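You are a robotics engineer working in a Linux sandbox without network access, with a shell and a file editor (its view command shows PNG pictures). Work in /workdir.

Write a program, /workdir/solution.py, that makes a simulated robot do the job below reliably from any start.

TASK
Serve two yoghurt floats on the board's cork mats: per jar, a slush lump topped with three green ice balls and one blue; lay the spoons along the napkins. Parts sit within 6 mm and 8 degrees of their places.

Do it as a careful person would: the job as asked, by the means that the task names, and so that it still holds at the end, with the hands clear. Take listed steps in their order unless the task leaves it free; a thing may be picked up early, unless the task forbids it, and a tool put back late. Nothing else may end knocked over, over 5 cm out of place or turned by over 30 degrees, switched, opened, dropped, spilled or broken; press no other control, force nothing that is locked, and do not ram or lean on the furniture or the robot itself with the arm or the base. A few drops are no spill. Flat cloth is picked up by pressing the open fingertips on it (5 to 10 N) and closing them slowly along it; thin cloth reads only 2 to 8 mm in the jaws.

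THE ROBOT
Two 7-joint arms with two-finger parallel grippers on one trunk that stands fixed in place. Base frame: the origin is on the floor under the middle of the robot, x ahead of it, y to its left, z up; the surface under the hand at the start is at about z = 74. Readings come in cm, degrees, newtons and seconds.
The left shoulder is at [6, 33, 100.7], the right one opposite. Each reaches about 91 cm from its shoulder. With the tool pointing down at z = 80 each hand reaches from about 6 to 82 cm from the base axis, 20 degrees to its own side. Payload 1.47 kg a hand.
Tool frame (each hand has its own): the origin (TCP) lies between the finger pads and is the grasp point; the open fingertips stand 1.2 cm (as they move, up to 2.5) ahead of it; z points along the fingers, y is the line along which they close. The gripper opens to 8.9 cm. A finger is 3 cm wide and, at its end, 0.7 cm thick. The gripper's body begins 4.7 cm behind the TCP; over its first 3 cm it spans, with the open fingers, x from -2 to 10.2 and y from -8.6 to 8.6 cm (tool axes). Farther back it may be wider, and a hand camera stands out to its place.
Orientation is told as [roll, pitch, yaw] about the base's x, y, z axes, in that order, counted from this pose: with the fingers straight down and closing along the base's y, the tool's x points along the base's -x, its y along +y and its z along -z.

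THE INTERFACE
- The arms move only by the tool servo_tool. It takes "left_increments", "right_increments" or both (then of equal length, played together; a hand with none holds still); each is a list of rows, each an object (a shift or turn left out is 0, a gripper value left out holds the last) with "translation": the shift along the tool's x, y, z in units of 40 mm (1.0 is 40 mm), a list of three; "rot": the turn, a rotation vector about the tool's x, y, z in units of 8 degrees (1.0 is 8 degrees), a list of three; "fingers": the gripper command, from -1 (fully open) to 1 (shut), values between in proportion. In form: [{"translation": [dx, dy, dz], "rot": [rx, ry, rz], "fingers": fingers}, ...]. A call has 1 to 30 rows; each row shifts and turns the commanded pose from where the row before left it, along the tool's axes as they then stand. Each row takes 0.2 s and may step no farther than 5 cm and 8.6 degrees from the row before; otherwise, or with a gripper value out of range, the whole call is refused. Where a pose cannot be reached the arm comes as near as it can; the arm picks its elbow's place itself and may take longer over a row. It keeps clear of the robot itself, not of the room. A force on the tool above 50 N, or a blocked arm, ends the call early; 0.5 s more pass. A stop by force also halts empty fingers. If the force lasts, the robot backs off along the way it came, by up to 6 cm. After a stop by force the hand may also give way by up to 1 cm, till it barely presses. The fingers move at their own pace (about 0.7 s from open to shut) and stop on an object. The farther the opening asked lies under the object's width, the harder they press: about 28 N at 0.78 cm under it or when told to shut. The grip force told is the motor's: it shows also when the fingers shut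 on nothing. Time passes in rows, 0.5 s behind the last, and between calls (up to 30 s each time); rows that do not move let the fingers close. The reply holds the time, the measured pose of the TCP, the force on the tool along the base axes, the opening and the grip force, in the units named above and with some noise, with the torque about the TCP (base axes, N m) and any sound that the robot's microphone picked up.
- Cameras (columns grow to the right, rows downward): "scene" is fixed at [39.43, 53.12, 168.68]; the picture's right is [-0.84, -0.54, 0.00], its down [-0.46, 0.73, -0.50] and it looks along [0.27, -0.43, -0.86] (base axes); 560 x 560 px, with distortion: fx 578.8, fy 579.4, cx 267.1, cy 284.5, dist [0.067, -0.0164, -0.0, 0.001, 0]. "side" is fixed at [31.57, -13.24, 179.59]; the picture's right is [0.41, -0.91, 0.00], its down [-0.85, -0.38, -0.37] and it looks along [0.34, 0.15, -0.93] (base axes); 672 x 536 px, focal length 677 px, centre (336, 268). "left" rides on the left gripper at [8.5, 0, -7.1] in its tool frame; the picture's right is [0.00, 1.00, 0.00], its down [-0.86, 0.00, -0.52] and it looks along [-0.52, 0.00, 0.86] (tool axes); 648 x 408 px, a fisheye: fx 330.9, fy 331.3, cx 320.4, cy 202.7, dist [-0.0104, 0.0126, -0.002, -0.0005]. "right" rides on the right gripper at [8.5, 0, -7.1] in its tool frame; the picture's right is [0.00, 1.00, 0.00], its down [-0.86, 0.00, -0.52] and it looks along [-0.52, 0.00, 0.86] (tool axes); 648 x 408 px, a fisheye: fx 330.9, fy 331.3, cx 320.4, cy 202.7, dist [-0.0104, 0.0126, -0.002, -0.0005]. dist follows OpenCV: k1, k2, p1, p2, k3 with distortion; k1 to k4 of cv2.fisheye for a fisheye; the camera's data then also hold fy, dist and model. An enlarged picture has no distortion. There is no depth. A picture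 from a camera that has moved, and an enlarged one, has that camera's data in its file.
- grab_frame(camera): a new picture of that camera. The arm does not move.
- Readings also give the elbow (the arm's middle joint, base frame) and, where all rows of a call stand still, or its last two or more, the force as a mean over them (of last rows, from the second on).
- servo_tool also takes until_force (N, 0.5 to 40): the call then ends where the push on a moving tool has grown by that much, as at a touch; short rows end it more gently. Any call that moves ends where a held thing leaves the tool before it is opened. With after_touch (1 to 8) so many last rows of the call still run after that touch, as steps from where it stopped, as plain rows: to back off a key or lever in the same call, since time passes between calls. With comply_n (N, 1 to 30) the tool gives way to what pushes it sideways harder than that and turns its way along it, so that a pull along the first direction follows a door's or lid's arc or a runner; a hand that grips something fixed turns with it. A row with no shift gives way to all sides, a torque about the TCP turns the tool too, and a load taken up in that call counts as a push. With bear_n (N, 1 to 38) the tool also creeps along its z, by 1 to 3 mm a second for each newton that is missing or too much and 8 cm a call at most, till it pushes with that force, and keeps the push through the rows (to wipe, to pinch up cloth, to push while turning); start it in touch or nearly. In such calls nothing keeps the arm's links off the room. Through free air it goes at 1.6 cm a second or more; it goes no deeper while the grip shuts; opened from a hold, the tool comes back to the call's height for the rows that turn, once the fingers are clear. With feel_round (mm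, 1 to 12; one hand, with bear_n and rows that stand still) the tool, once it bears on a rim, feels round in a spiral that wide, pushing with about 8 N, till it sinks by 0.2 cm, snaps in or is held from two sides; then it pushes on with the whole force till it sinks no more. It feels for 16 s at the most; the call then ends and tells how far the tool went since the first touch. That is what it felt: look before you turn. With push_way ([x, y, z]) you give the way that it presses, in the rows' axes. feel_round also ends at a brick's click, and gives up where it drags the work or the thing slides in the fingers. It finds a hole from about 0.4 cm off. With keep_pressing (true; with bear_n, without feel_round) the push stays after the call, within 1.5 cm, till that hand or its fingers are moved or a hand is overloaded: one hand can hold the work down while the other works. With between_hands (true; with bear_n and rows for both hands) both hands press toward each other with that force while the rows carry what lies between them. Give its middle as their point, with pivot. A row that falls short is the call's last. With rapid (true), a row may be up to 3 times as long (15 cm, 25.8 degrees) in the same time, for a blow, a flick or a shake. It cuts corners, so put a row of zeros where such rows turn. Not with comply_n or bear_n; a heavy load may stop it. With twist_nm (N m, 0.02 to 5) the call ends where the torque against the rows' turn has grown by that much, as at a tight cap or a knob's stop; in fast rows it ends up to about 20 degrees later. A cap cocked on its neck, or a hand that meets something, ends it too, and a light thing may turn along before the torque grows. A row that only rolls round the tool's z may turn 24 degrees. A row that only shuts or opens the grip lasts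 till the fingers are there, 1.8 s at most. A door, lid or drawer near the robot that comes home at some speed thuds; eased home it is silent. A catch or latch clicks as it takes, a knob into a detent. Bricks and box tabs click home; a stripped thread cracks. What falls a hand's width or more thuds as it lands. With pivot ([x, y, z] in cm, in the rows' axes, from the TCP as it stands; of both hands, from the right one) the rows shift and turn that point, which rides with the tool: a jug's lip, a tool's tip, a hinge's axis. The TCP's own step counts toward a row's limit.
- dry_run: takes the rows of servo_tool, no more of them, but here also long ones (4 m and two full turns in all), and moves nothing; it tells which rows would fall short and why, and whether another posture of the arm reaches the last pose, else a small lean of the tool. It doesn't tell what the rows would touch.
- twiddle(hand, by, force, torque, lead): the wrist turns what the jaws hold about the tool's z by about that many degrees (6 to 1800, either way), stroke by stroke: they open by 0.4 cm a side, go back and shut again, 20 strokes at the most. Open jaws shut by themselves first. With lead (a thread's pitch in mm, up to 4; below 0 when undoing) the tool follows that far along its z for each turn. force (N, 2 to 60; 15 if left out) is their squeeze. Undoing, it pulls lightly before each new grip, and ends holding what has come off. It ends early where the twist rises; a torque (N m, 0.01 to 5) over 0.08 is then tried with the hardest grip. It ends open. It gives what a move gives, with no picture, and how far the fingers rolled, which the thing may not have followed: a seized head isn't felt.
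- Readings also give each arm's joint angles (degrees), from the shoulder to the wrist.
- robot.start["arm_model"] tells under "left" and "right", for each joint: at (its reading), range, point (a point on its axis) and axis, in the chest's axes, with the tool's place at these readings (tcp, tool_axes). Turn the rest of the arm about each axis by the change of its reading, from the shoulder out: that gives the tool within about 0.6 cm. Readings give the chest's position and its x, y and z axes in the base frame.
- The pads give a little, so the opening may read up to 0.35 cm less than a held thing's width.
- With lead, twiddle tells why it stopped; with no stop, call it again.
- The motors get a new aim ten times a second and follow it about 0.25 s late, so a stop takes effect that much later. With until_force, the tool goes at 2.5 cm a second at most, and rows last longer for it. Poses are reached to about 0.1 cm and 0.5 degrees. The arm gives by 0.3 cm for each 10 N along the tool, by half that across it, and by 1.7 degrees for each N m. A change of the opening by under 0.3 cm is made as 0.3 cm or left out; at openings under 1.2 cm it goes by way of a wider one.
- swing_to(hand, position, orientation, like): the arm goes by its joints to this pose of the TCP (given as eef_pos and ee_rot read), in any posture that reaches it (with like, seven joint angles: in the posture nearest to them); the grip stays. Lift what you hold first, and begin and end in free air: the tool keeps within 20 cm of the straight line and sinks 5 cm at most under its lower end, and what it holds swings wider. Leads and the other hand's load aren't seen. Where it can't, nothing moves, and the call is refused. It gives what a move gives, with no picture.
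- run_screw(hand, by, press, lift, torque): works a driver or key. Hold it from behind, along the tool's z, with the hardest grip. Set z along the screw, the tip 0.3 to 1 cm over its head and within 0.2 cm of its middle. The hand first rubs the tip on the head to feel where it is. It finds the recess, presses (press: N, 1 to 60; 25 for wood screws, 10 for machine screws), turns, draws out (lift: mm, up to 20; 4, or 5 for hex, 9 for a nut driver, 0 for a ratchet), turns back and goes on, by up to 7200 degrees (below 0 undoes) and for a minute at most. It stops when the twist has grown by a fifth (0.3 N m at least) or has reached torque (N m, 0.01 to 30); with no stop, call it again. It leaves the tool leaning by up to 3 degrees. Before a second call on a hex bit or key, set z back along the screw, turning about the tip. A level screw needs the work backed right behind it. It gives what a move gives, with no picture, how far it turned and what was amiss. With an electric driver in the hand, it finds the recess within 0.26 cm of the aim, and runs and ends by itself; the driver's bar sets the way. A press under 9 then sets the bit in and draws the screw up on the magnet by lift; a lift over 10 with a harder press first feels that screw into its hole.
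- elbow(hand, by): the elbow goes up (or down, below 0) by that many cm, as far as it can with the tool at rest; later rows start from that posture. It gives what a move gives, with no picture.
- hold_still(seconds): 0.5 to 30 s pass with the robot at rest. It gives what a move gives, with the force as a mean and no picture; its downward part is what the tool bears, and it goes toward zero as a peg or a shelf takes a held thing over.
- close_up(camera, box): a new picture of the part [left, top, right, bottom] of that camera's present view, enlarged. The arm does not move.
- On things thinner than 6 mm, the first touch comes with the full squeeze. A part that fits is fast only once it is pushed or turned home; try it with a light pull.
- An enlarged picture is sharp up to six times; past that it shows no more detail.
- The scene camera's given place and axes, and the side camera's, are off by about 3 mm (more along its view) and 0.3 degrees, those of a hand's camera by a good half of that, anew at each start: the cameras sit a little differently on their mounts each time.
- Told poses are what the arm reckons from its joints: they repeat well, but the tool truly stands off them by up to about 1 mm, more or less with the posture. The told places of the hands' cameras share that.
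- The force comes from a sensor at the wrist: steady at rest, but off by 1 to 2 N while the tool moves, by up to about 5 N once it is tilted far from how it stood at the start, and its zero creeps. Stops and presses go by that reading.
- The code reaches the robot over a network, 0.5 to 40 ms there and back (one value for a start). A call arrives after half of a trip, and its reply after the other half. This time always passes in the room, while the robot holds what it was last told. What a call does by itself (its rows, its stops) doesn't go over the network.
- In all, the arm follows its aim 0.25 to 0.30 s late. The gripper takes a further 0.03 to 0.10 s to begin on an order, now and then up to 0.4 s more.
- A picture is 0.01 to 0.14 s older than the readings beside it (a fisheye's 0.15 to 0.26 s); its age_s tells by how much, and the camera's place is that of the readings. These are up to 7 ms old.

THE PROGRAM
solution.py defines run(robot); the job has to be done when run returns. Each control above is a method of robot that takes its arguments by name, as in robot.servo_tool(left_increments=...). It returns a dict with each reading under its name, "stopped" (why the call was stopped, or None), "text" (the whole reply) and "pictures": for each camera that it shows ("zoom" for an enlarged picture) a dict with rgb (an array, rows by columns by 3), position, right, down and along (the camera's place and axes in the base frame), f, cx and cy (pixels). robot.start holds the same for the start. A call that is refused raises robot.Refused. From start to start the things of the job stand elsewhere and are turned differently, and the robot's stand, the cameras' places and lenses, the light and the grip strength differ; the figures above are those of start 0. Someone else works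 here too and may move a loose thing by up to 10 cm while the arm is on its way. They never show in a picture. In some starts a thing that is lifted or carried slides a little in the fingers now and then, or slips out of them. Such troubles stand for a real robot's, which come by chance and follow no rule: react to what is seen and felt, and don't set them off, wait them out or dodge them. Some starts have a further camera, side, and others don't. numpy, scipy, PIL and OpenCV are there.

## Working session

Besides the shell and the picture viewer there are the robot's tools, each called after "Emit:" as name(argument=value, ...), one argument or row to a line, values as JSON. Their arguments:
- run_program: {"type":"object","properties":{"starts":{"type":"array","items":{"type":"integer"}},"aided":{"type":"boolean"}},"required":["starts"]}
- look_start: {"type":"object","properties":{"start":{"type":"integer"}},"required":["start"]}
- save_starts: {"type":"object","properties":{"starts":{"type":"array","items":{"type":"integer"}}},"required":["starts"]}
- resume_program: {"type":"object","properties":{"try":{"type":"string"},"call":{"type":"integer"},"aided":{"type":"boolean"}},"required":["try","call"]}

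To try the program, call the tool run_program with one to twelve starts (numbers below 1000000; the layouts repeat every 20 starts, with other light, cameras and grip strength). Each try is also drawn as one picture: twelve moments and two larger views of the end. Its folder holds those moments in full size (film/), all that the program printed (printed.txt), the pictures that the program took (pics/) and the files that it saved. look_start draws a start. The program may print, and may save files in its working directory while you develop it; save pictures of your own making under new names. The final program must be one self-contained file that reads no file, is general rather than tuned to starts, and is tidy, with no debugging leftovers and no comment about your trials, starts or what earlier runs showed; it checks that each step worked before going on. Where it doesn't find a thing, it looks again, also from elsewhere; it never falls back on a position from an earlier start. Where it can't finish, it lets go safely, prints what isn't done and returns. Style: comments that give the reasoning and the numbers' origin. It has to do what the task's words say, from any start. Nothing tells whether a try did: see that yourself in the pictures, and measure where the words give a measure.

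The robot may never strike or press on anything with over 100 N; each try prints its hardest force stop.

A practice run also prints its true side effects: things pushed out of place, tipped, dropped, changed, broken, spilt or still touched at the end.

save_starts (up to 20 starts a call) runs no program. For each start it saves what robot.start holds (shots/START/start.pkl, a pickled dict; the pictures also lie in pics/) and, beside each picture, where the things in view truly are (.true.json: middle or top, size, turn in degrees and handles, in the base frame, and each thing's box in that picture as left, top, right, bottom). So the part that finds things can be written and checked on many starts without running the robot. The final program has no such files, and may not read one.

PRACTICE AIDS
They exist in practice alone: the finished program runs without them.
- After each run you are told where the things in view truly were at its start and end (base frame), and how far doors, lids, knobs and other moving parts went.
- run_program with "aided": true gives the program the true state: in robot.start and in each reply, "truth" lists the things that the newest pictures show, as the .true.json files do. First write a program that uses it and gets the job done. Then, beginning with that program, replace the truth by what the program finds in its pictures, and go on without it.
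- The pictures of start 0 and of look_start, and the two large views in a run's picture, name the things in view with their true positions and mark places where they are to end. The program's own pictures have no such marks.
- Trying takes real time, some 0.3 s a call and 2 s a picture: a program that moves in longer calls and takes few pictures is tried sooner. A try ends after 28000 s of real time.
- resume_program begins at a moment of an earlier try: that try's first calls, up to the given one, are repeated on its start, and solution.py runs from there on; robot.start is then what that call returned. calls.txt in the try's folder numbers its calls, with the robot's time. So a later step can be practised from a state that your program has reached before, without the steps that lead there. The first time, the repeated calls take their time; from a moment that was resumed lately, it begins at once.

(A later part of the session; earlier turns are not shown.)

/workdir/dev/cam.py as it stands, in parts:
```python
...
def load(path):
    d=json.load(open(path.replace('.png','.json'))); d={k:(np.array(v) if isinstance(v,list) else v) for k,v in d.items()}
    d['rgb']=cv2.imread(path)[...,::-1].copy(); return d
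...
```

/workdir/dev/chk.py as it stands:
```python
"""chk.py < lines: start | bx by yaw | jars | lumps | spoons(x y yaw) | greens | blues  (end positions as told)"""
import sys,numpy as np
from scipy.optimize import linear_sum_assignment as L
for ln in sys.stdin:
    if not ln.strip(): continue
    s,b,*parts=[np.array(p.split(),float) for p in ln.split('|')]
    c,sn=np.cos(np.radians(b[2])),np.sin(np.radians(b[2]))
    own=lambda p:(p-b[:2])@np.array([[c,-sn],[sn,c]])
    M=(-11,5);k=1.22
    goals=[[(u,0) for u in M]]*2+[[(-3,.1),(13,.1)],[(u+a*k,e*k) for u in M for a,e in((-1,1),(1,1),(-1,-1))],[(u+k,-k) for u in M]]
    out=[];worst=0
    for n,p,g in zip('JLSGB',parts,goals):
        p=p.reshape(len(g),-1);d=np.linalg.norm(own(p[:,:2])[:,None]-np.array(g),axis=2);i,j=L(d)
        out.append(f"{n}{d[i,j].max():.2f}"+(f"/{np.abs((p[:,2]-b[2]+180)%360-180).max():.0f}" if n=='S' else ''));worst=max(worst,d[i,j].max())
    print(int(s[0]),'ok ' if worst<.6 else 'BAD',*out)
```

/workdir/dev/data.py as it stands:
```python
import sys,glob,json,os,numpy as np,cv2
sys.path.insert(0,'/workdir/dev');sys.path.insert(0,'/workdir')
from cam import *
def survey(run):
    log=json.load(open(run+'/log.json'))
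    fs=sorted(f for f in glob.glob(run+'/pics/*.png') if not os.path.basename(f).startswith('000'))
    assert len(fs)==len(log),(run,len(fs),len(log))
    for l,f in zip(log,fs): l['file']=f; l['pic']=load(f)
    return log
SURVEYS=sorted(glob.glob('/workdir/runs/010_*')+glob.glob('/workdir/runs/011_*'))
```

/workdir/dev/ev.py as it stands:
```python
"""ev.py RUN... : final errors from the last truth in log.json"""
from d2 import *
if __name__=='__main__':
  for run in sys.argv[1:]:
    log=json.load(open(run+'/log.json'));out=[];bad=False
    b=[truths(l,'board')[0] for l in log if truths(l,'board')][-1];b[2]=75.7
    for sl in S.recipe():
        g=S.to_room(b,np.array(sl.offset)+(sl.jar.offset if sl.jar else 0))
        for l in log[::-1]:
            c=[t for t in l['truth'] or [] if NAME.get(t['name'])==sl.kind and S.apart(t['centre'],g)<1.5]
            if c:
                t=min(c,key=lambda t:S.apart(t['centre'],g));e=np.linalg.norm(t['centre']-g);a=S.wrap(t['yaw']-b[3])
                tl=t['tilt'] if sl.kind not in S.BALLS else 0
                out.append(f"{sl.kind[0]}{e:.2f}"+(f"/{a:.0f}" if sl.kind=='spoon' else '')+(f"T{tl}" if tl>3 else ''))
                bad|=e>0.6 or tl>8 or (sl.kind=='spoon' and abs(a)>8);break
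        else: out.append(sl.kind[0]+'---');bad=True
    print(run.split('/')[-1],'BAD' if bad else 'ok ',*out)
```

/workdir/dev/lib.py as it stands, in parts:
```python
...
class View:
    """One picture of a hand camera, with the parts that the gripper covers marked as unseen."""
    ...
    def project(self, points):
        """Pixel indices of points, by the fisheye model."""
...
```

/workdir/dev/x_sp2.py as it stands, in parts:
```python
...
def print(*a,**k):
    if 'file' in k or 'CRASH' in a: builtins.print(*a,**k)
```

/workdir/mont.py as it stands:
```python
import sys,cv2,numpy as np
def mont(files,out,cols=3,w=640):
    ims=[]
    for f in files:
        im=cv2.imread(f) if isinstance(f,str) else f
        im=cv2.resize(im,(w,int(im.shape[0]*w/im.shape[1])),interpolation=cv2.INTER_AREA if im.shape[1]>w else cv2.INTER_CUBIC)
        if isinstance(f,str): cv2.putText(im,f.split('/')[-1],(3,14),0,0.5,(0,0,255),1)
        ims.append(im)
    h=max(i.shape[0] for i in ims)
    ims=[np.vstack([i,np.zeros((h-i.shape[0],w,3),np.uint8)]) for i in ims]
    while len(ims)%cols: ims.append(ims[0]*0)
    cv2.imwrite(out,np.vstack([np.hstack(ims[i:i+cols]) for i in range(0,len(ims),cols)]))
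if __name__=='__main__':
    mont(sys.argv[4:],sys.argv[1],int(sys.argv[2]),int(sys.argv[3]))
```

```bash
cd /workdir && sed -n 1680,2125p solution.py
```

```text
            self.go_round(arm, pose, gap)
        except OutOfReach:
            if self.carries_jar():
                raise
            arm.rise(arm.home[2])
            arm.swing_home()
            self.go_round(arm, pose, gap)

    def park(self, arm):
        """Stand aside, high and on the arm's own side."""
        if np.abs(arm.aim - arm.home).max() > 2.0:
            self.travel(arm, arm.home, OPEN)
        if arm.askew():
            arm.swing_home()

    def make_ready(self, arm):
        """Leave the table to this arm, in a posture from which it reaches all of its range."""
        for other in self.arms:
            if other is not arm or arm.askew():
                self.park(other)

    def nearest_arm(self, place):
        return min(self.arms, key=lambda arm: apart(arm.shoulder, place))

    # Taking and putting.

    def take(self, plan):
        arm, thing, kind = plan.arm, plan.thing, plan.thing.kind
        jaws = JAWS[kind]

        def grasp():
            return pose_for(arm, kind, plan.hold, Goal(thing.place))

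        def sighted(views):
            found = refit(views, kind, thing.place)
            if found is None:
                raise Trouble(f"the {kind} is not where it was")
            return self.room.resting(kind, found.place)

        far = None
        # Only from about straight above does a rim show evenly all round, and a height not matter.
        if kind != "jar" and plan.hold.tilt >= 0.0:
            self.travel(arm, raised(grasp()), OPEN)
            far = self.look_past_jars(arm, thing)
        far = far or self.overlook(arm, thing.place[:3], ABOVE["jar"], grasp()[3])
        thing.place = sighted([far])
        # A second look, with the fingertips just above it, is as late as a look can be.
        above = {"jar": 7.0, "spoon": 5.0}.get(kind, 3.5)
        self.travel(arm, shifted(grasp(), [0.0, 0.0, above]), max(jaws.wide, 5.0))
        near = self.look_past_jars(arm, thing)
        if near:
            place = sighted([near])
            if apart(place, thing.place) > 0.5:
                thing.place = place
            elif kind != "jar":
                thing.place = sighted([far, near])
        pose = grasp()
        self.go(arm, shifted(pose, [0.0, 0.0, above - 0.7]), gap=jaws.wide)
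        # What a spoon lies on that is neither in its forks nor on the board is only guessed, so
        # the fingers feel for it.
        doubt = 0.9 * (kind == "spoon" and thing.place[2] < SADDLE + HALF[kind] - 0.1)
        if arm.feel(shifted(pose, -doubt * UP), 4.0, 0.3):
            if arm.aim[2] > pose[2] + 0.45 + doubt:
                raise Trouble(f"the fingers met something on the way down to the {kind}")
            arm.move(shifted(arm.aim, 0.25 * UP))
        thing.place[2] += bool(doubt) * (arm.aim[2] - pose[2])
        arm.grip(jaws.asked)
        arm.settle()
        middle = (thing.place[:3] - arm.aim[:3]) @ tool_axes(arm.aim)
        middle[1] = 0.0           # the jaws centre it
        self.load = Load(arm, thing, plan.hold, middle, arm.gap)
        self.check_load()

    def put_pose(self, goal):
        """The best pose for the load at the goal."""
        load = self.load
        kind, family = load.thing.kind, load.hold.family
        choices = [hold for hold in holds(kind) if hold.family == family]
        best = ranked(self.room, load.arm, load.thing, goal, choices, load.middle)
        if not best:
            raise Trouble(f"the {kind} can't be brought to its place")
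        return pose_for(load.arm, kind, best[family][1], goal, load.middle)

    def release(self):
        arm, thing = self.load.arm, self.load.thing
        thing.place, self.load = self.load.place(), None
        arm.grip(JAWS[thing.kind].loose)
        self.go(arm, shifted(arm.aim, [0.0, 0.0, 6.5 if thing.kind == "jar" else 3.0]), step=1.5)

    def set_down(self, pose):
        """Lower the load till it stands, and let it go."""
        arm, kind = self.load.arm, self.load.thing.kind
        near = shifted(pose, [0.0, 0.0, 0.9])
        met = arm.feel(near, 4.0, 0.4)
        if not met:
            arm.trim(near)
            met = arm.feel(shifted(pose, [0.0, 0.0, -0.6]), 2.0, 0.1)
        if met and arm.aim[2] > pose[2] + 1.5:
            raise Trouble(f"the {kind} met something on the way down")
        self.release()

    def put_on_table(self, goal):
        pose = self.put_pose(goal)
        self.travel(self.load.arm, shifted(pose, [0.0, 0.0, 2.0]))
        self.set_down(pose)

    def put_on_board(self, slot):
        arm = self.load.arm
        pose = self.put_pose(slot.goal(self.room.board))
        self.travel(arm, shifted(pose, [0.0, 0.0, 2.0]))
        view = self.look(arm)
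        view.hide(self.load.points())
        self.sight_board(view)
        self.set_down(pose)

    def put_in_jar(self, slot):
        load, room, jar = self.load, self.room, slot.jar.thing
        arm = load.arm
        heading = self.put_pose(slot.goal(room.board))[3]
        view = self.overlook(arm, jar.place[:3], ABOVE["jar"], heading)
        slide = slide_of(view, slot.kind, load.middle)
        if slide is None and slot.kind in BALLS:      # round a ball the jaws read as when empty
            raise Trouble(f"the {slot.kind} does not show between the fingers")
        if slide and abs(slide) > 0.3:                # less than that is the measure's scatter
            load.middle[2] += slide
        view.hide(load.points())
        self.sight_jar(view, jar)
        goal = slot.goal(room.board)
        if slot.kind in BALLS:
            goal = drop_point(goal, self.balls_in(slot.jar))
        pose = self.put_pose(goal)
        above = shifted(pose, [0.0, 0.0, 2.5 if slot.kind == "lump" else 0.8])
        self.go(arm, raised(above, min(arm.aim[2], TRAVEL)), above, step=2.0)
        if arm.feel(pose, 3.0, 0.2):
            pose[2] = arm.aim[2] + 0.1
        arm.trim(pose)
        self.release()

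    def roll_over(self, spoon):
        """Give a spoon that lies wrong side up a quarter turn, or first bring it to where that can
        be done.  It slides rather than rolls under a finger, so it goes from hand to hand."""
        room, (giver, taker) = self.room, self.arms
        passing = plan_pass(room, self.arms, spoon, spoon.place, 0.0)
        if passing is None:
            spots = (spot for spot in free_spots(room, spoon)
                     if plan_pass(room, self.arms, spoon, spot.place, 2.0))
            plans = [plan_move(room, self.arms, [spoon], spot)
                     for spot in itertools.islice(spots, 4)]
            plan = max(filter(None, plans), key=lambda plan: plan.score, default=None)
            if plan is None:
                raise Trouble("there is no room to turn a spoon over")
            self.make_ready(plan.arm)
            self.take(plan)
            self.put_on_table(plan.goal)
            return
        (first_hold, giving), (hold, taking) = passing
        place = spoon.place
        self.make_ready(giver)
        self.take(Plan(0.0, giver, spoon, first_hold, None))
        self.go(giver, shifted(giver.aim, 2.5 * UP), giving, step=1.0)
        self.load = None          # from this height, it may be let go if anything goes wrong
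        self.travel(taker, drawn_back(taking, 10.0), JAWS["green"].wide)
        if taker.feel(taking, 4.0, 0.4):
            raise Trouble("the fingers met something on the way to the spoon")
        taker.grip(JAWS["spoon"].asked)
        giver.grip(JAWS["spoon"].wide)
        self.go(giver, drawn_back(giver.aim, 10.0), step=1.5)
        self.park(giver)
        self.load = Load(taker, spoon, hold, hold.middle, taker.gap)
        self.check_load()
        pose = pose_for(taker, "spoon", hold, Goal(place))
        self.go(taker, shifted(pose, 2.5 * UP), step=1.0)
        self.set_down(pose)
        self.look_at_put(taker, spoon, place)     # from its edge it mostly falls right side up

    # Checking and mending.

    def within(self, jar_slot):
        """The slots of a jar, the lump's first."""
        return [slot for slot in self.slots if slot.jar is jar_slot]

    def balls_in(self, jar_slot):
        return [slot.thing for slot in self.within(jar_slot)[1:] if slot.thing]

    def sight_board(self, view):
        """The board's place as a near view shows it, which is twice as exact as the survey's."""
        self.hide_jars(view)
        board = fit_board([view], self.room.board, 0.6)
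        if board.cover < 0.2:     # a jar in the hand can hide nearly all of it
            return self.room.board
        if board.agree < 0.5 or apart(board.place, self.room.board) > 0.9:
            raise Trouble("the board is not where it was")
        return board.place

    def sight_jar(self, view, jar):
        rim = fit([view], outline_of("jar"), jar.place, (1.0, 1.0, 0.0, 0.0),
                  (2.0, 2.0, 0.02, 0.04))
        if rim.agree < 0.65:      # a rim reads 0.8 or more, a wrong fit under 0.6
            raise Trouble("a jar is not where it was")
        jar.place[:2] = rim.place[:2]

    def look_at_put(self, arm, thing, place):
        """See how a jar or spoon lies that was put at a place; returns the view."""
        view = self.overlook(arm, place[:3], ABOVE[thing.kind])
        seen = sight_put(view, thing.kind, place)
        if seen is None:
            self.disown(thing)
            raise Trouble(f"the {thing.kind} is not where it was put")
        thing.place, thing.tilt = self.room.resting(thing.kind, seen.place), seen.tilt
        return view

    def disown(self, thing):
        """Count a jar or spoon as loose again."""
        thing.served = False
        for slot in self.slots:
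            if slot.thing is thing:
                slot.thing = None

    def check_on_board(self, arm, slot, within):
        """Look at a served jar or spoon.  If it is not that near its place, it is loose again."""
        room, thing = self.room, slot.thing
        view = self.look_at_put(arm, thing, slot.goal(room.board).place)
        room.board = self.sight_board(view)       # in one picture, the camera's errors cancel
        if not slot.suits(thing, room.board, within):
            self.disown(thing)

    def look_into(self, arm, jar_slot, heading):
        """The balls in a jar, by kind; while there are none, its lump."""
        jar = jar_slot.thing
        view = self.overlook(arm, jar.place[:3], ABOVE["jar"], heading)
        self.sight_jar(view, jar)
        mouth = np.hypot(MAP_X - jar.place[0], MAP_Y - jar.place[1]) < MOUTH - 0.5
        floor = jar.place[2] + LUMP_IN_JAR + HALF["lump"]
        seen = {kind: [Thing(kind, np.r_[place[:2], floor + HALF[kind], 0.0], True)
                       for place in find([view], kind, mouth, floor)] for kind in BALLS}
        if not any(seen.values()):
            seen["lump"] = find_sunk_lump(view, jar.place)
        return seen

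    def take_stock(self, arm, jar_slot):
        """See what lies in a jar, and match it to the jar's slots."""
        room, jar, within = self.room, jar_slot.thing, self.within(jar_slot)
        known = [slot.kind for slot in within if slot.thing]
        for turn in (0.0, 90.0):      # if something seems to be gone, another side may show it
            roomier = np.sign(arm.bearing(jar.place) - arm.aim[3])
            seen = self.look_into(arm, jar_slot, arm.aim[3] + turn * roomier)
            if all(len(things) >= known.count(kind) for kind, things in seen.items()):
                break
        # Balls can't pass one another, so they are matched in their order from the blue one on.
        blue_goal = within[-1].goal(room.board).place
        blue = seen["blue"][0].place if seen["blue"] else blue_goal

        def after(first, place):
            return (direction(jar.place, place) - direction(jar.place, first)) % 360.0

        for kind, things in seen.items():
            slots = [slot for slot in within if slot.kind == kind]
            wanted = [after(blue_goal, slot.goal(room.board).place) for slot in slots]
            misfit = np.subtract.outer(wanted, [after(blue, thing.place) for thing in things]) ** 2
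            for slot in slots:
                slot.thing = None
            for i, j in zip(*optimize.linear_sum_assignment(misfit)):
                slots[i].thing = things[j]

    def stroke(self, arm, kind, first, last):
        """Rest the shut fingertips lightly on what lies under the first pose, and draw them on.
        Returns whether they found it there."""
        self.travel(arm, raised(first), 0.0)
        self.go(arm, shifted(first, [0.0, 0.0, 4.0 if kind == "lump" else 2.5]), step=2.0)
        near = shifted(first, [0.0, 0.0, 0.5])
        met = arm.feel(near, 2.5, 0.2)
        if not met:
            arm.trim(near)
            met = arm.feel(shifted(first, [0.0, 0.0, -0.6]), 1.5, 0.07)
        if met:
            # The stop leaves the fingers barely touching; each 0.1 cm deeper adds some 1.5 N.
            arm.move(shifted(arm.aim, [0.0, 0.0, -0.15 if kind == "lump" else -0.07]))
            arm.feel(arm.aim + last - first, 5.0, 0.1)
        arm.rise(TRAVEL)
        return met

    def topple(self, arm, jar_slot):
        """Push a lump that does not lie flat over onto its underside; returns whether that could
        be tried.  Upside down it could not be mended, so three looks vote on the side."""
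        jar, slot = jar_slot.thing, self.within(jar_slot)[0]
        sightings, lump = [slot.thing], slot.thing
        if lump.tilt > 60.0:
            for turn in (-45.0, 45.0):
                seen = self.look_into(arm, jar_slot, arm.bearing(jar.place) + turn)
                sightings += seen.get("lump", [])
        mean = unit(np.array([sighting.place[3] for sighting in sightings])).sum(0)
        lump.place[3] += 180.0 * (unit(lump.place[3]) @ mean < 0.0)
        plan = plan_pry(self.room, arm, jar, lump)
        if plan is None:
            return False
        (first, *path), shift = plan
        self.travel(arm, raised(first), OPEN)
        self.go(arm, shifted(first, 2.5 * UP), step=2.0)
        arm.trim(shifted(first, 2.5 * UP))
        if arm.feel(first, 1.5, 0.08):        # from its crest it can be slid, but not toppled
            arm.move(shifted(arm.aim, -0.12 * UP))
            arm.feel(shifted(arm.aim, shift), 4.0, 0.1)
        else:
            for pose in path:
                if arm.feel(pose, 3.0, 0.1):
                    break
            arm.move(first, step=0.15)        # if it has stuck, it must not rock back with a swing
        arm.rise(TRAVEL)
        return True

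    def next_stroke(self, arm, jar_slot):
        """The stroke that does a jar most good, or None.  Till the last ball is in, the others
        belong against the glass, to leave room for those that are still to fall."""
        (lump, *tops), balls = self.within(jar_slot), self.balls_in(jar_slot)
        waiting = 0 < len(balls) < len(tops)
        targets = {slot.thing: slot.goal(self.room.board, waiting).place
                   for slot in (tops if balls else [lump]) if slot.thing}
        close = 0.2 if waiting else 0.3 if balls else 0.25
        if any(apart(thing.place, target) > close for thing, target in targets.items()):
            for thing, by in useful_shifts(jar_slot.thing, targets):
                poses = plan_stroke(arm, jar_slot.thing, thing, set(balls) - {thing}, by)
                if poses is not None:
                    return thing.kind, *poses
        return None

    def tend(self, arm, jar_slot):
        """Look into a jar and shift what lies amiss, stroke by stroke."""
        if apart(arm.shoulder, jar_slot.thing.place) > 73.0:      # it would have to lean much
            arm = self.nearest_arm(jar_slot.thing.place)
        self.make_ready(arm)
        self.take_stock(arm, jar_slot)
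        lump, misses = self.within(jar_slot)[0], 0
        for _ in range(min(self.strokes, 20)):
            if lump.thing and lump.thing.tilt:
                if not self.topple(arm, jar_slot):        # the other arm comes from another side
                    arm, misses = self.arms[arm is self.arms[0]], misses + 1
                    self.make_ready(arm)
            elif stroke := self.next_stroke(arm, jar_slot):
                misses += not self.stroke(arm, *stroke)
            else:
                break
            self.strokes -= 1
            self.take_stock(arm, jar_slot)
            if misses > 2:
                break

    def review(self):
        """Look at all that is served: it may have been moved, or something has fallen in."""
        for slot in self.slots:
            if slot.thing and slot.jar is None:
                arm = self.nearest_arm(slot.thing.place)
                self.make_ready(arm)
                self.check_on_board(arm, slot, 0.5)
                if slot.kind == "jar" and slot.thing:
                    self.tend(arm, slot)

    # The steps.

    def serve(self, slot):
        """One attempt at a slot, or at the first leg of it."""
        room = self.room
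        things, goal = room.loose(slot.kind), slot.goal(room.board)
        if not things:
            raise Trouble(f"no {slot.kind} is in view")
        if slot.jar and any(other.thing and other.thing.tilt for other in self.within(slot.jar)):
            raise Trouble(f"the lump in {slot.jar.name} does not lie flat")
        for thing in things:
            if thing.tilt:
                return self.roll_over(thing)
        in_the_way = [thing for thing in things if apart(thing.place, goal.place) < 4.0]
        plan = plan_move(room, self.arms, in_the_way or things, goal)
        if plan is None:
            raise Trouble(f"no {slot.kind} can be reached")
        self.make_ready(plan.arm)
        if plan.goal is goal and slot.jar is None:        # the hand's own errors then cancel
            room.board = self.sight_board(self.overlook(plan.arm, goal.place[:3], ABOVE[slot.kind]))
        self.take(plan)
        if plan.goal is not goal:
            self.put_on_table(plan.goal)
        elif slot.jar is None:
            self.put_on_board(slot)
            slot.thing, plan.thing.served = plan.thing, True
            slot.tries += 1       # 0.6 is allowed, and the pictures are good to about 0.1
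            self.check_on_board(plan.arm, slot, 0.35 if slot.tries < 3 else 0.5)
        else:
            self.put_in_jar(slot)
            slot.thing = plan.thing
            room.things.remove(plan.thing)
            lacking = len(self.missing())
            self.tend(plan.arm, slot.jar)
            if len(self.missing()) > lacking:
                raise Trouble(f"the {slot.kind} did not land in the jar")

    def clear_hands(self):
        """Put a load back where it came from, or else straight down, and raise the open hands."""
        for _ in range(2):
            with contextlib.suppress(Trouble):
                if self.load:
                    self.put_on_table(Goal(self.load.thing.place))
        if self.load:
            arm = self.load.arm
            arm.feel(shifted(arm.aim, [0.0, 0.0, TABLE - arm.aim[2]]), 3.0, 0.3)
            self.release()
        for arm in self.arms:
            arm.sync()
            if 0.3 < arm.gap and arm.aim[2] < TRAVEL - 1.0:
                arm.grip(min(arm.gap + 1.0, OPEN))
            arm.rise(TRAVEL + 5.0)
            arm.grip(OPEN)

    def missing(self):
        return [slot for slot in self.slots if slot.thing is None]

    def run(self):
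        attempts, failures = 48, 0        # 14 things, some of them handled twice
        for _ in range(16):
            try:
                self.clear_hands()
                self.survey()
                self.review()
                while self.missing() and attempts:
                    attempts -= 1
                    self.serve(self.missing()[0])
                    self.room.blur = failures = 0
                self.review()
                if not (self.missing() and attempts):
                    break
            except (Trouble, self.robot.Refused) as trouble:
                print(f"Looking again: {trouble}.")
                self.room.blur = min(0.4 * failures, 1.0)
                failures += 1
        with contextlib.suppress(Trouble, self.robot.Refused):
            self.clear_hands()
            for arm in self.arms:
                self.park(arm)
        names = [slot.name for slot in self.slots
                 if not (slot.thing and slot.suits(slot.thing, self.room.board, 0.55))]
        print("Not done: " + ", ".join(names) if names else "Both floats are served.")


def run(robot):
    Job(robot).run()
```

```bash
cd /workdir; cmp solution.py dev/solution_078.py && echo same; python3 dev/chk.py <<'E'
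4010|45.7 7.5 162|56.0 4.2 40.9 9.1|56.0 4.2 40.8 9.2|48.4 6.5 162 33.2 11.4 162|42.7 9.9 57.7 5.0 54.6 3.2 56.9 2.5 41.8 7.4 39.3 8.1|40.3 10.6 55.4 5.7
4011|69.4 17.4 -84|68.3 28.3 69.9 12.5|69.6 12.5 68.1 28.5|70.8 4.5 -84 69.3 20.3 -84|71.5 11.4 70.9 13.8 66.8 29.6 68.5 13.6 69.9 27.3 69.3 29.7|69.0 11.3 67.2 27.2
4012|57.4 9.2 -89|57.2 20.2 57.5 4.2|57.4 4.2 57.2 20.2|57.8 -3.8 -89 57.4 12.2 -89|58.7 5.4 56.0 21.5 58.4 21.4 58.7 3.0 58.5 18.9 56.2 5.6|56.3 3.1 56.0 19.1
4013|62.4 3.9 -84|63.0 -1.1 61.3 14.8|63.0 -1.0 61.1 15.1|62.3 6.9 -84 64.0 -9.0 -84|59.8 16.1 62.3 16.2 64.1 0.2 62.6 13.8 64.4 -2.1 61.7 0.1|60.3 13.6 62.0 -2.4
4014|56.5 8.9 0|61.5 9.0 45.4 8.9|61.4 9.1 45.3 9.0|69.5 9.0 0 53.5 9.0 1|46.6 10.1 60.2 10.2 62.6 10.5 60.2 7.7 44.1 10.3 44.0 7.6|46.7 7.6 62.5 7.9
4015|49.3 8.9 0|38.3 8.8 54.2 8.9|54.2 9.0 38.0 8.8|46.2 9.2 -1 62.3 9.0 0|37.2 10.1 39.6 10.3 53.0 7.7 36.9 7.6 55.3 10.2 52.8 10.3|55.5 7.9 39.3 7.7
4016|68.3 15.8 99|70.1 5.0 67.6 20.7|69.9 5.0 67.5 20.7|66.2 28.6 99 68.7 12.9 99|69.0 19.7 69.0 3.5 66.2 21.8 68.6 6.1 66.5 19.4 71.5 4.0|71.1 6.3 68.6 22.1
4017|64.3 -7.0 5|69.4 -6.5 53.4 -7.9|69.2 -6.3 53.3 -7.9|77.2 -5.6 5 61.3 -7.1 6|70.6 -5.2 68.2 -5.4 68.4 -7.8 54.4 -6.3 52.0 -6.6 52.0 -9.3|70.8 -7.6 54.7 -9.0
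4018|57.0 5.5 -87|57.2 0.5 56.4 16.5|57.1 0.6 56.4 16.5|56.9 8.6 -87 57.7 -7.4 -87|57.5 17.7 57.9 15.3 55.1 17.9 58.4 1.9 55.8 1.9 58.8 -0.7|55.2 15.5 56.0 -0.8
4019|40.9 -2.5 -169|51.4 -0.3 35.9 -3.2|35.9 -3.4 52.2 0.3|43.8 -2.0 -170 28.1 -4.9 -169|37.2 -1.7 35.7 -5.2 50.0 -1.9 53.2 -1.2 52.6 1.2 37.7 -4.0|49.6 0.6 33.9 -2.9
E
ls runs/083_start4019; ls runs/083_start4019/pics | wc -l; cat runs/083_start4019/printed.txt; ls dev
```

```text
same
4010 ok  J0.19 L0.21 S0.12/0 G0.23 B0.14
4011 ok  J0.08 L0.33 S0.15/0 G0.31 B0.27
4012 ok  J0.01 L0.09 S0.07/0 G0.21 B0.14
4013 ok  J0.08 L0.30 S0.14/0 G0.21 B0.17
4014 ok  J0.10 L0.22 S0.00/1 G0.40 B0.31
4015 ok  J0.10 L0.32 S0.22/1 G0.33 B0.22
4016 ok  J0.10 L0.14 S0.08/0 G0.15 B0.08
4017 ok  J0.14 L0.28 S0.17/1 G0.34 B0.21
4018 ok  J0.06 L0.19 S0.11/0 G0.30 B0.31
4019 BAD J0.31 L0.86 S0.19/1 G0.74 B0.78
calls.txt
film
film.png
pics
printed.txt
solution.py
320
Looking again: the jar is not in the fingers.
Looking again: the fingers met something on the way down to the jar.
Not done: green ball in jar 2, blue ball in jar 2
b1.py
b2.py
cam.py
chk.py
d2.py
data.py
drops.py
ed.py
ev.py
f1.py
flipdata.py
flipf2.py
flipf3.py
flipf4.py
flipf5.py
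flipfeat.py
flipview.py
h1.py
h2.py
inject.py
l1.py
l10.py
l11.py
l12.py
l2.py
l3.py
l4.py
l5.py
l6.py
l7.py
l8.py
l9.py
lib.py
lib0.py
lint.py
lumpsheet.py
m1.py
p1.py
p2.py
p3.py
p4.py
pry1.py
pry2.py
r1.py
r2.py
r3.py
rep.sh
s1.py
sheet.py
show.py
solution_072.py
solution_078.py
strip.py
survey_run.py
t.py
t1.py
t10.py
t2.py
t3.py
t4.py
t5.py
t6.py
t7.py
t8.py
t9.py
t_board.py
t_cal.py
t_cal2.py
t_col.py
t_edge.py
t_edge2.py
t_edge3.py
t_find.py
t_flip.py
t_ldrop.py
t_plan.py
t_reg.py
t_relay.py
t_right.py
t_s148.py
t_shape.py
t_sp.py
t_stroke.py
t_sunk.py
t_tilt.py
t_top.py
tr.py
wrap.py
x1.py
x2.py
x_dent.py
x_drop.py
x_drop2.py
x_drop3.py
x_fall.py
x_flip.py
x_flip2.py
x_high.py
x_lean.py
x_lumps.py
x_pry.py
x_right.py
x_roll.py
x_sp2.py
x_spoon.py
```

View /workdir/runs/083_start4019/film.png

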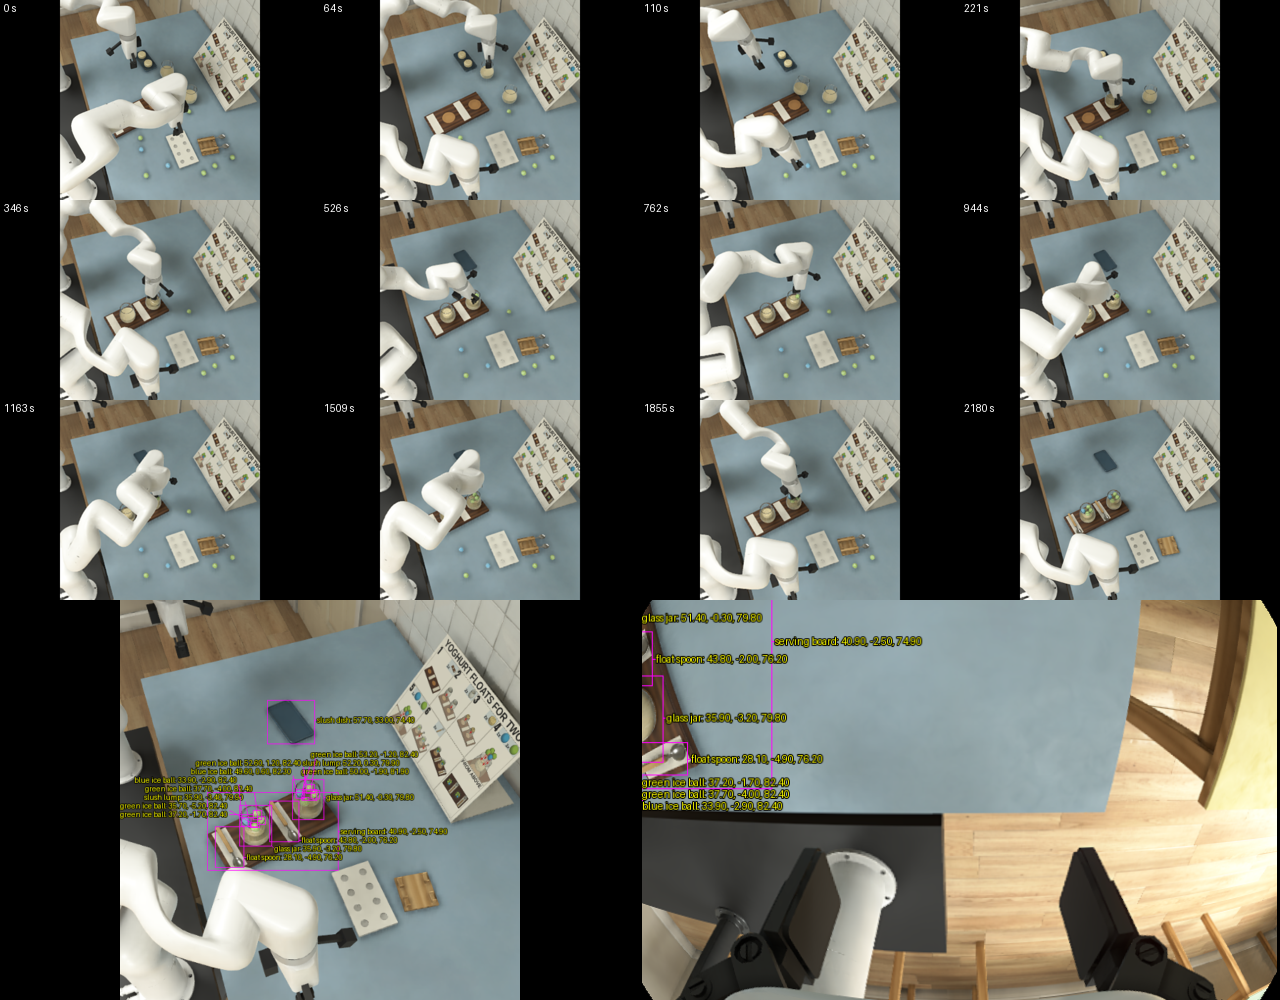

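```bash
cd /workdir && cat dev/lumpsheet.py; cat dev/wrap.py; cat dev/rep.sh; head -30 runs/083_start4019/calls.txt | cut -c1-200; ls runs/083_start4019/pics | head -400 | grep png | tr '\n' ' '
```

```text
"""lumpsheet.py < lines 'RUN x y x y': the last picture of each jar before its first ball"""
from d2 import *
SZ=200;R=3.6;ims=[]
for ln in sys.stdin:
    run,*xy=ln.split()
    fs=sorted(glob.glob(f'/workdir/runs/{run}/pics/*.png'),key=lambda f:int(os.path.basename(f).split('_')[0]))
    for p in np.array(xy,float).reshape(-1,2):
        p=np.r_[p,80.6];best=None
        for f in fs[4:]:
            j=json.load(open(f[:-4]+'.json'))
            if np.hypot(*(np.array(j['position'])-p)[:2])>1.0 or j['position'][2]>105: continue
            pic=load(f);v=S.View(pic,np.zeros(6),8.8)
            g=np.stack(np.broadcast_arrays(p[0]+np.linspace(R,-R,SZ)[:,None],p[1]+np.linspace(R,-R,SZ),p[2]),-1)
            im=cv2.remap(np.asarray(pic['rgb'])[...,::-1].copy(),v.project(g),None,cv2.INTER_CUBIC)
            c=cv2.GaussianBlur(im,(0,0),3).astype(float)+8;m=np.hypot(*(np.indices((SZ,SZ))-SZ/2))<SZ*.38
            gr=(2*np.log(c[...,1])-np.log(c[...,0])-np.log(c[...,2]))[m]
            if np.percentile(gr,95)-np.percentile(gr,30)>.17:
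                if best is not None: break
                continue
            best=im;k=os.path.basename(f).split('_')[0]
        if best is None: best=np.zeros((SZ,SZ,3),np.uint8);k='-'
        best=np.clip((best.astype(float)-np.median(best))*2.2+140,0,255).astype(np.uint8)
        cv2.putText(best,run[-4:]+':'+k,(3,14),0,.5,(0,0,255),1);ims.append(best)
N=6
while len(ims)%N: ims.append(ims[0]*0)
cv2.imwrite('/tmp/a.png',np.vstack([np.hstack(ims[i:i+N]) for i in range(0,len(ims),N)]))


# dev wrapper
import json, time, traceback
np.set_printoptions(precision=2, suppress=True, linewidth=200)
LOG = []
NOTES = open('notes.txt', 'w')
_init = Trouble.__init__
def _noted(self, *a):
    _init(self, *a)
    if not isinstance(self, OutOfReach): print('TROUBLE', *a, file=NOTES)
Trouble.__init__ = _noted
class DevJob(Job):
    def photo(self, arm):
        arm.settle()
        d = self.robot.grab_frame(camera=arm.hand)
        import inspect
        fr = [f.function for f in inspect.stack()[1:5]]
        LOG.append(dict(hand=arm.hand, pose=arm.aim.tolist(), gap=arm.gap, truth=d.get('truth'), by=fr, t=d.get('time_s'),
                        tuning=[np.array(a).tolist() for a in self.tuning[arm]] if arm in self.tuning else None,
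                        load=self.load and [self.load.thing.kind, self.load.middle.tolist(), self.load.hold.heading],
                        board=None if self.room.board is None else self.room.board.tolist(),
                        slots=[None if s.thing is None else s.thing.place.tolist() for s in self.slots]))
        return View(d["pictures"][arm.hand], arm.aim, arm.gap)
    def note(self, *what):
        print(f"[{len(LOG)} t{self.link.reading['time_s']:.0f}]", *[round(float(w), 2) if isinstance(w, (float, np.floating)) else tuple(map(float, w)) if isinstance(w, tuple) and np.ndim(w[0]) == 0 else w for w in what], file=NOTES, flush=True)
    def survey(self):
        super().survey()
        self.note("survey", self.room.board, [sum(t.kind == k for t in self.room.things) for k in KINDS])
    def take(self, plan):
        super().take(plan)
        self.note("took", plan.thing.place, self.load.middle, plan.arm.gap, plan.arm.read("grip_force"))
    def release(self):
        a = self.load.arm
        self.note("release", a.aim, a.gap, a.read("grip_force"), np.array(a.read("contact_force")))
        super().release()
    def clear_hands(self):
        self.note("clear", *[a.gap for a in self.arms], self.link.reading.get("text", "")[:0])
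        super().clear_hands()
_servo = Link.play
def servo(self, rows, gap=None, **o):
    try: st = _servo(self, rows, gap, **o)
    except OutOfReach:
        print("   short:", *[f'{a.hand} {w[-1].round()} {a.aim.round()} {np.round(a.read("joint angles"))} {a.slack(w[-1]):.1f}' for a, w in rows.items()], [v[-70:] for k, v in self.reading.items() if "out of reach" in k], file=NOTES)
        raise
    snd = [l for l in self.reading["text"].splitlines() if "sound" in l.lower() or "heard" in l.lower()]
    if (st and "until_force" not in o) or snd: print("   servo:", st, snd, self.reading["time_s"], file=NOTES)
    return st
Link.play = servo
_swing = Arm.swing_home
def swing(self):
    print("   swing", self.hand, self.aim, self.read("joint angles"), file=NOTES); _swing(self)
Arm.swing_home = swing
def run(robot):
    try:
        DevJob(robot).run()
    except Exception:
        traceback.print_exc(file=NOTES); print('CRASH', traceback.format_exc()[-300:])
    json.dump(LOG, open('log.json', 'w'))
#!/bin/bash
cd /workdir/dev; R=$(ls -d ../runs/$1_start*); python3 ev.py $R; for r in $R; do grep -E "TROUBLE|short|stuck|servo|no stroke|touch|Error" $r/notes.txt | cut -c1-${2:-170} | head -8 | sed "s|^|${r##*start} |"; done
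1 0.8 s servo_tool
2 2.0 s servo_tool
3 2.8 s servo_tool
4 3.9 s servo_tool
5 9.8 s servo_tool
6 11.6 s swing_to
7 17.6 s servo_tool
8 18.6 s hold_still
9 18.6 s grab_frame
10 19.6 s hold_still
11 19.6 s grab_frame
12 22.2 s servo_tool
13 23.2 s hold_still
14 23.2 s grab_frame
15 24.2 s hold_still
16 24.3 s grab_frame
17 26.7 s servo_tool
18 27.7 s hold_still
19 27.7 s grab_frame
20 30.1 s servo_tool
21 31.1 s hold_still
22 31.1 s grab_frame
23 33.7 s servo_tool
24 34.7 s hold_still
25 34.7 s grab_frame
26 37.1 s servo_tool
27 38.1 s hold_still
28 38.1 s grab_frame
29 51.1 s servo_tool
30 53.8 s servo_tool
000_left.png 000_right.png 000_scene.png 000_side.png 011_left.png 013_right.png 017_left.png 019_right.png 022_left.png 026_right.png 029_right.png 033_left.png 038_left.png 043_left.png 048_left.png 072_left.png 074_right.png 077_left.png 080_right.png 083_left.png 087_right.png 090_right.png 094_left.png 099_left.png 1000_right.png 1012_right.png 1024_right.png 1042_right.png 104_left.png 1059_right.png 1069_right.png 1081_right.png 108_left.png 1093_right.png 1110_right.png 1124_right.png 1142_right.png 1161_right.png 1175_right.png 1180_left.png 1184_left.png 1192_left.png 1200_left.png 1219_left.png 122_left.png 1233_left.png 124_right.png 1251_left.png 1261_left.png 1271_left.png 1284_left.png 1289_right.png 128_left.png 1292_right.png 1301_right.png 130_right.png 1311_right.png 1315_right.png 1319_right.png 1328_right.png 133_left.png 1342_right.png 1348_left.png 1351_left.png 1359_left.png 1373_left.png 1378_right.png 137_right.png 1381_right.png 1389_right.png 1397_right.png 1401_right.png 1404_right.png 1407_right.png 140_right.png 1416_right.png 1431_right.png 1434_right.png 1437_right.png 143_left.png 1440_right.png 1449_right.png 1458_right.png 1463_right.png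 1468_right.png 1473_right.png 1477_right.png 1481_right.png 1485_right.png 149_left.png 154_left.png 158_left.png 175_left.png 187_left.png 192_right.png 197_right.png 201_right.png 228_right.png 238_right.png 243_left.png 247_left.png 255_left.png 266_left.png 281_left.png 286_left.png 289_left.png 297_left.png 315_left.png 328_left.png 333_right.png 336_right.png 345_right.png 359_right.png 372_right.png 388_right.png 401_right.png 414_right.png 433_right.png 452_right.png 464_right.png 477_right.png 489_right.png 502_right.png 514_right.png 533_right.png 546_right.png 558_right.png 571_right.png 583_right.png 595_right.png 608_right.png 624_right.png 643_right.png 648_right.png 652_right.png 661_right.png 675_right.png 687_right.png 706_right.png 722_right.png 735_right.png 749_right.png 767_right.png 786_right.png 802_right.png 815_right.png 831_right.png 847_right.png 860_right.png 864_right.png 867_right.png 875_right.png 883_right.png 898_right.png 916_right.png 930_right.png 942_right.png 955_right.png 967_right.png 985_right.png 
```

```bash
cd /workdir/dev && cat > jarfilm.py <<'E'
"""jarfilm.py RUN x y : all views from above of the jar at x y, rectified (x up, y left)"""
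from d2 import *
SZ=150;R=4.2;ims=[]
run=sys.argv[1];p=np.r_[float(sys.argv[2]),float(sys.argv[3]),float(sys.argv[4]) if len(sys.argv)>4 else 81.8]
fs=sorted(glob.glob(f'/workdir/runs/{run}/pics/*.png'),key=lambda f:int(os.path.basename(f).split('_')[0]))
for f in fs[4:]:
    j=json.load(open(f[:-4]+'.json'))
    if np.hypot(*(np.array(j['position'])-p)[:2])>1.2 or j['position'][2]>105: continue
    pic=load(f);v=S.View(pic,np.zeros(6),8.8)
    g=np.stack(np.broadcast_arrays(p[0]+np.linspace(R,-R,SZ)[:,None],p[1]+np.linspace(R,-R,SZ),p[2]),-1)
    im=cv2.remap(np.asarray(pic['rgb'])[...,::-1].copy(),v.project(g),None,cv2.INTER_CUBIC)
    im=np.clip((im.astype(float)-np.median(im))*1.5+140,0,255).astype(np.uint8)
    cv2.putText(im,os.path.basename(f)[:-4].replace('_left','L').replace('_right','R'),(3,14),0,.5,(0,0,255),1);ims.append(im)
N=10
while len(ims)%N: ims.append(ims[0]*0)
cv2.imwrite('/tmp/a.png',np.vstack([np.hstack(ims[i:i+N]) for i in range(0,len(ims),N)]))
E
python3 jarfilm.py 083_start4019 51.4 -0.3
```

```text
(no output)
```

View /tmp/a.png

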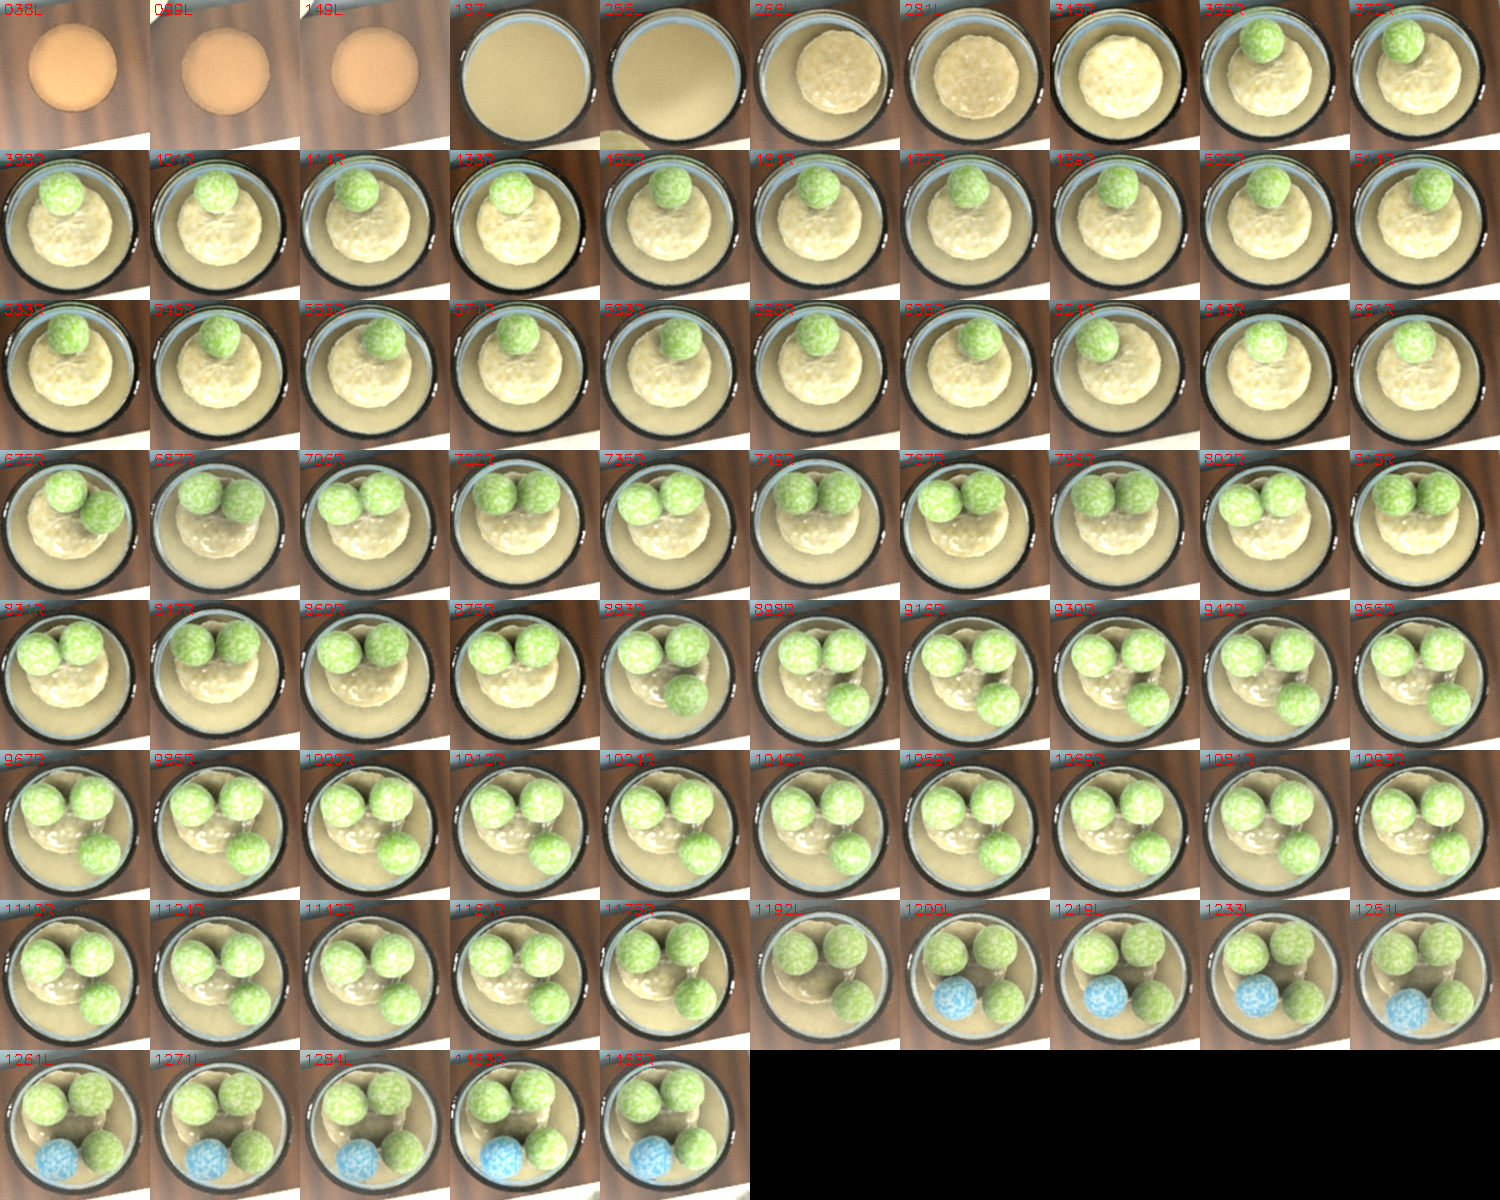

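```bash
cd /workdir/dev && cat d2.py; python3 - <<'E'
import cv2,numpy as np,json
R='/workdir/runs/083_start4019/pics/'
ns=['048_left','104_left','108_left','154_left','158_left','175_left']
ims=[]
for n in ns:
    im=cv2.imread(R+n+'.png');cv2.putText(im,n,(60,20),0,.7,(0,0,255),2);ims.append(im)
    print(n,json.load(open(R+n+'.json'))['position'])
cv2.imwrite('/tmp/b.png',np.vstack([np.hstack(ims[i:i+2]) for i in (0,2,4)]))
E
```

```text
from data import *
import lib as S,time
from mont import mont
np.set_printoptions(precision=2,suppress=True,linewidth=220)
NAME={'glass jar':'jar','slush lump':'lump','green ice ball':'green','blue ice ball':'blue','float spoon':'spoon','serving board':'board'}
def getlog(run):
    run=run if run.startswith('/') else '/workdir/runs/'+run
    log=json.load(open(run+'/log.json'))
    fs=sorted(f for f in glob.glob(run+'/pics/*.png') if not os.path.basename(f).startswith('000'))
    fs.sort(key=lambda f:int(os.path.basename(f).split('_')[0]))
    if len(fs)==len(log)+1: fs=fs[1:]
    assert len(fs)==len(log),(run,len(fs),len(log))
    tun={}
    for l,f in zip(log,fs):
        l['file']=f
        if l['tuning']: tun[l['hand']]=l['tuning']
    for l in log: l['tuning']=tun.get(l['hand'])
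    return log
def view(l,cal=True):
    v=S.View(load(l['file']),np.array(l['pose']),l['gap'])
    return v.calibrate(*map(np.array,l['tuning'])) if cal else v
def sweep(log,i=0):
    out=[]
    for h in S.HANDS:
        vs=[view(l,False) for l in log[i:i+8] if l['hand']==h]
        f=S.fit(vs,S.finger_outline,[0,0,0],[.5,.5,.5],[.3,.3,.3]);c=S.table_cast(vs)
        out+=[v.calibrate(f.place,c) for v in vs]
    return out
def truths(l,kind): return [np.r_[t['centre'],t['yaw']] for t in l['truth'] or [] if NAME.get(t['name'])==kind]
def crop(v,p,r,size=300):
    c=v.project(np.array(p[:3],float));k=r*v.picture['f']/np.linalg.norm(v.eye-p[:3]);s=size/(2*k)
    M=np.array([[s,0,size/2-s*c[0]],[0,s,size/2-s*c[1]]])
    im=cv2.warpAffine(np.asarray(v.picture['rgb'])[...,::-1].copy(),M,(size,size),flags=cv2.INTER_CUBIC)
    def draw(edges,col=(0,0,255)):
        for e in edges:
            for q in v.project(e.points)[::2]: cv2.circle(im,tuple(np.rint(M@np.r_[q,1]).astype(int)),1,col,-1)
    return im,draw
048_left [74.23, 15.74, 93.93]
104_left [60.2, 8.42, 97.56]
108_left [67.53, 4.03, 93.88]
154_left [60.39, 8.35, 97.65]
158_left [67.53, 4.15, 93.91]
175_left [60.15, -0.3, 90.11]
```

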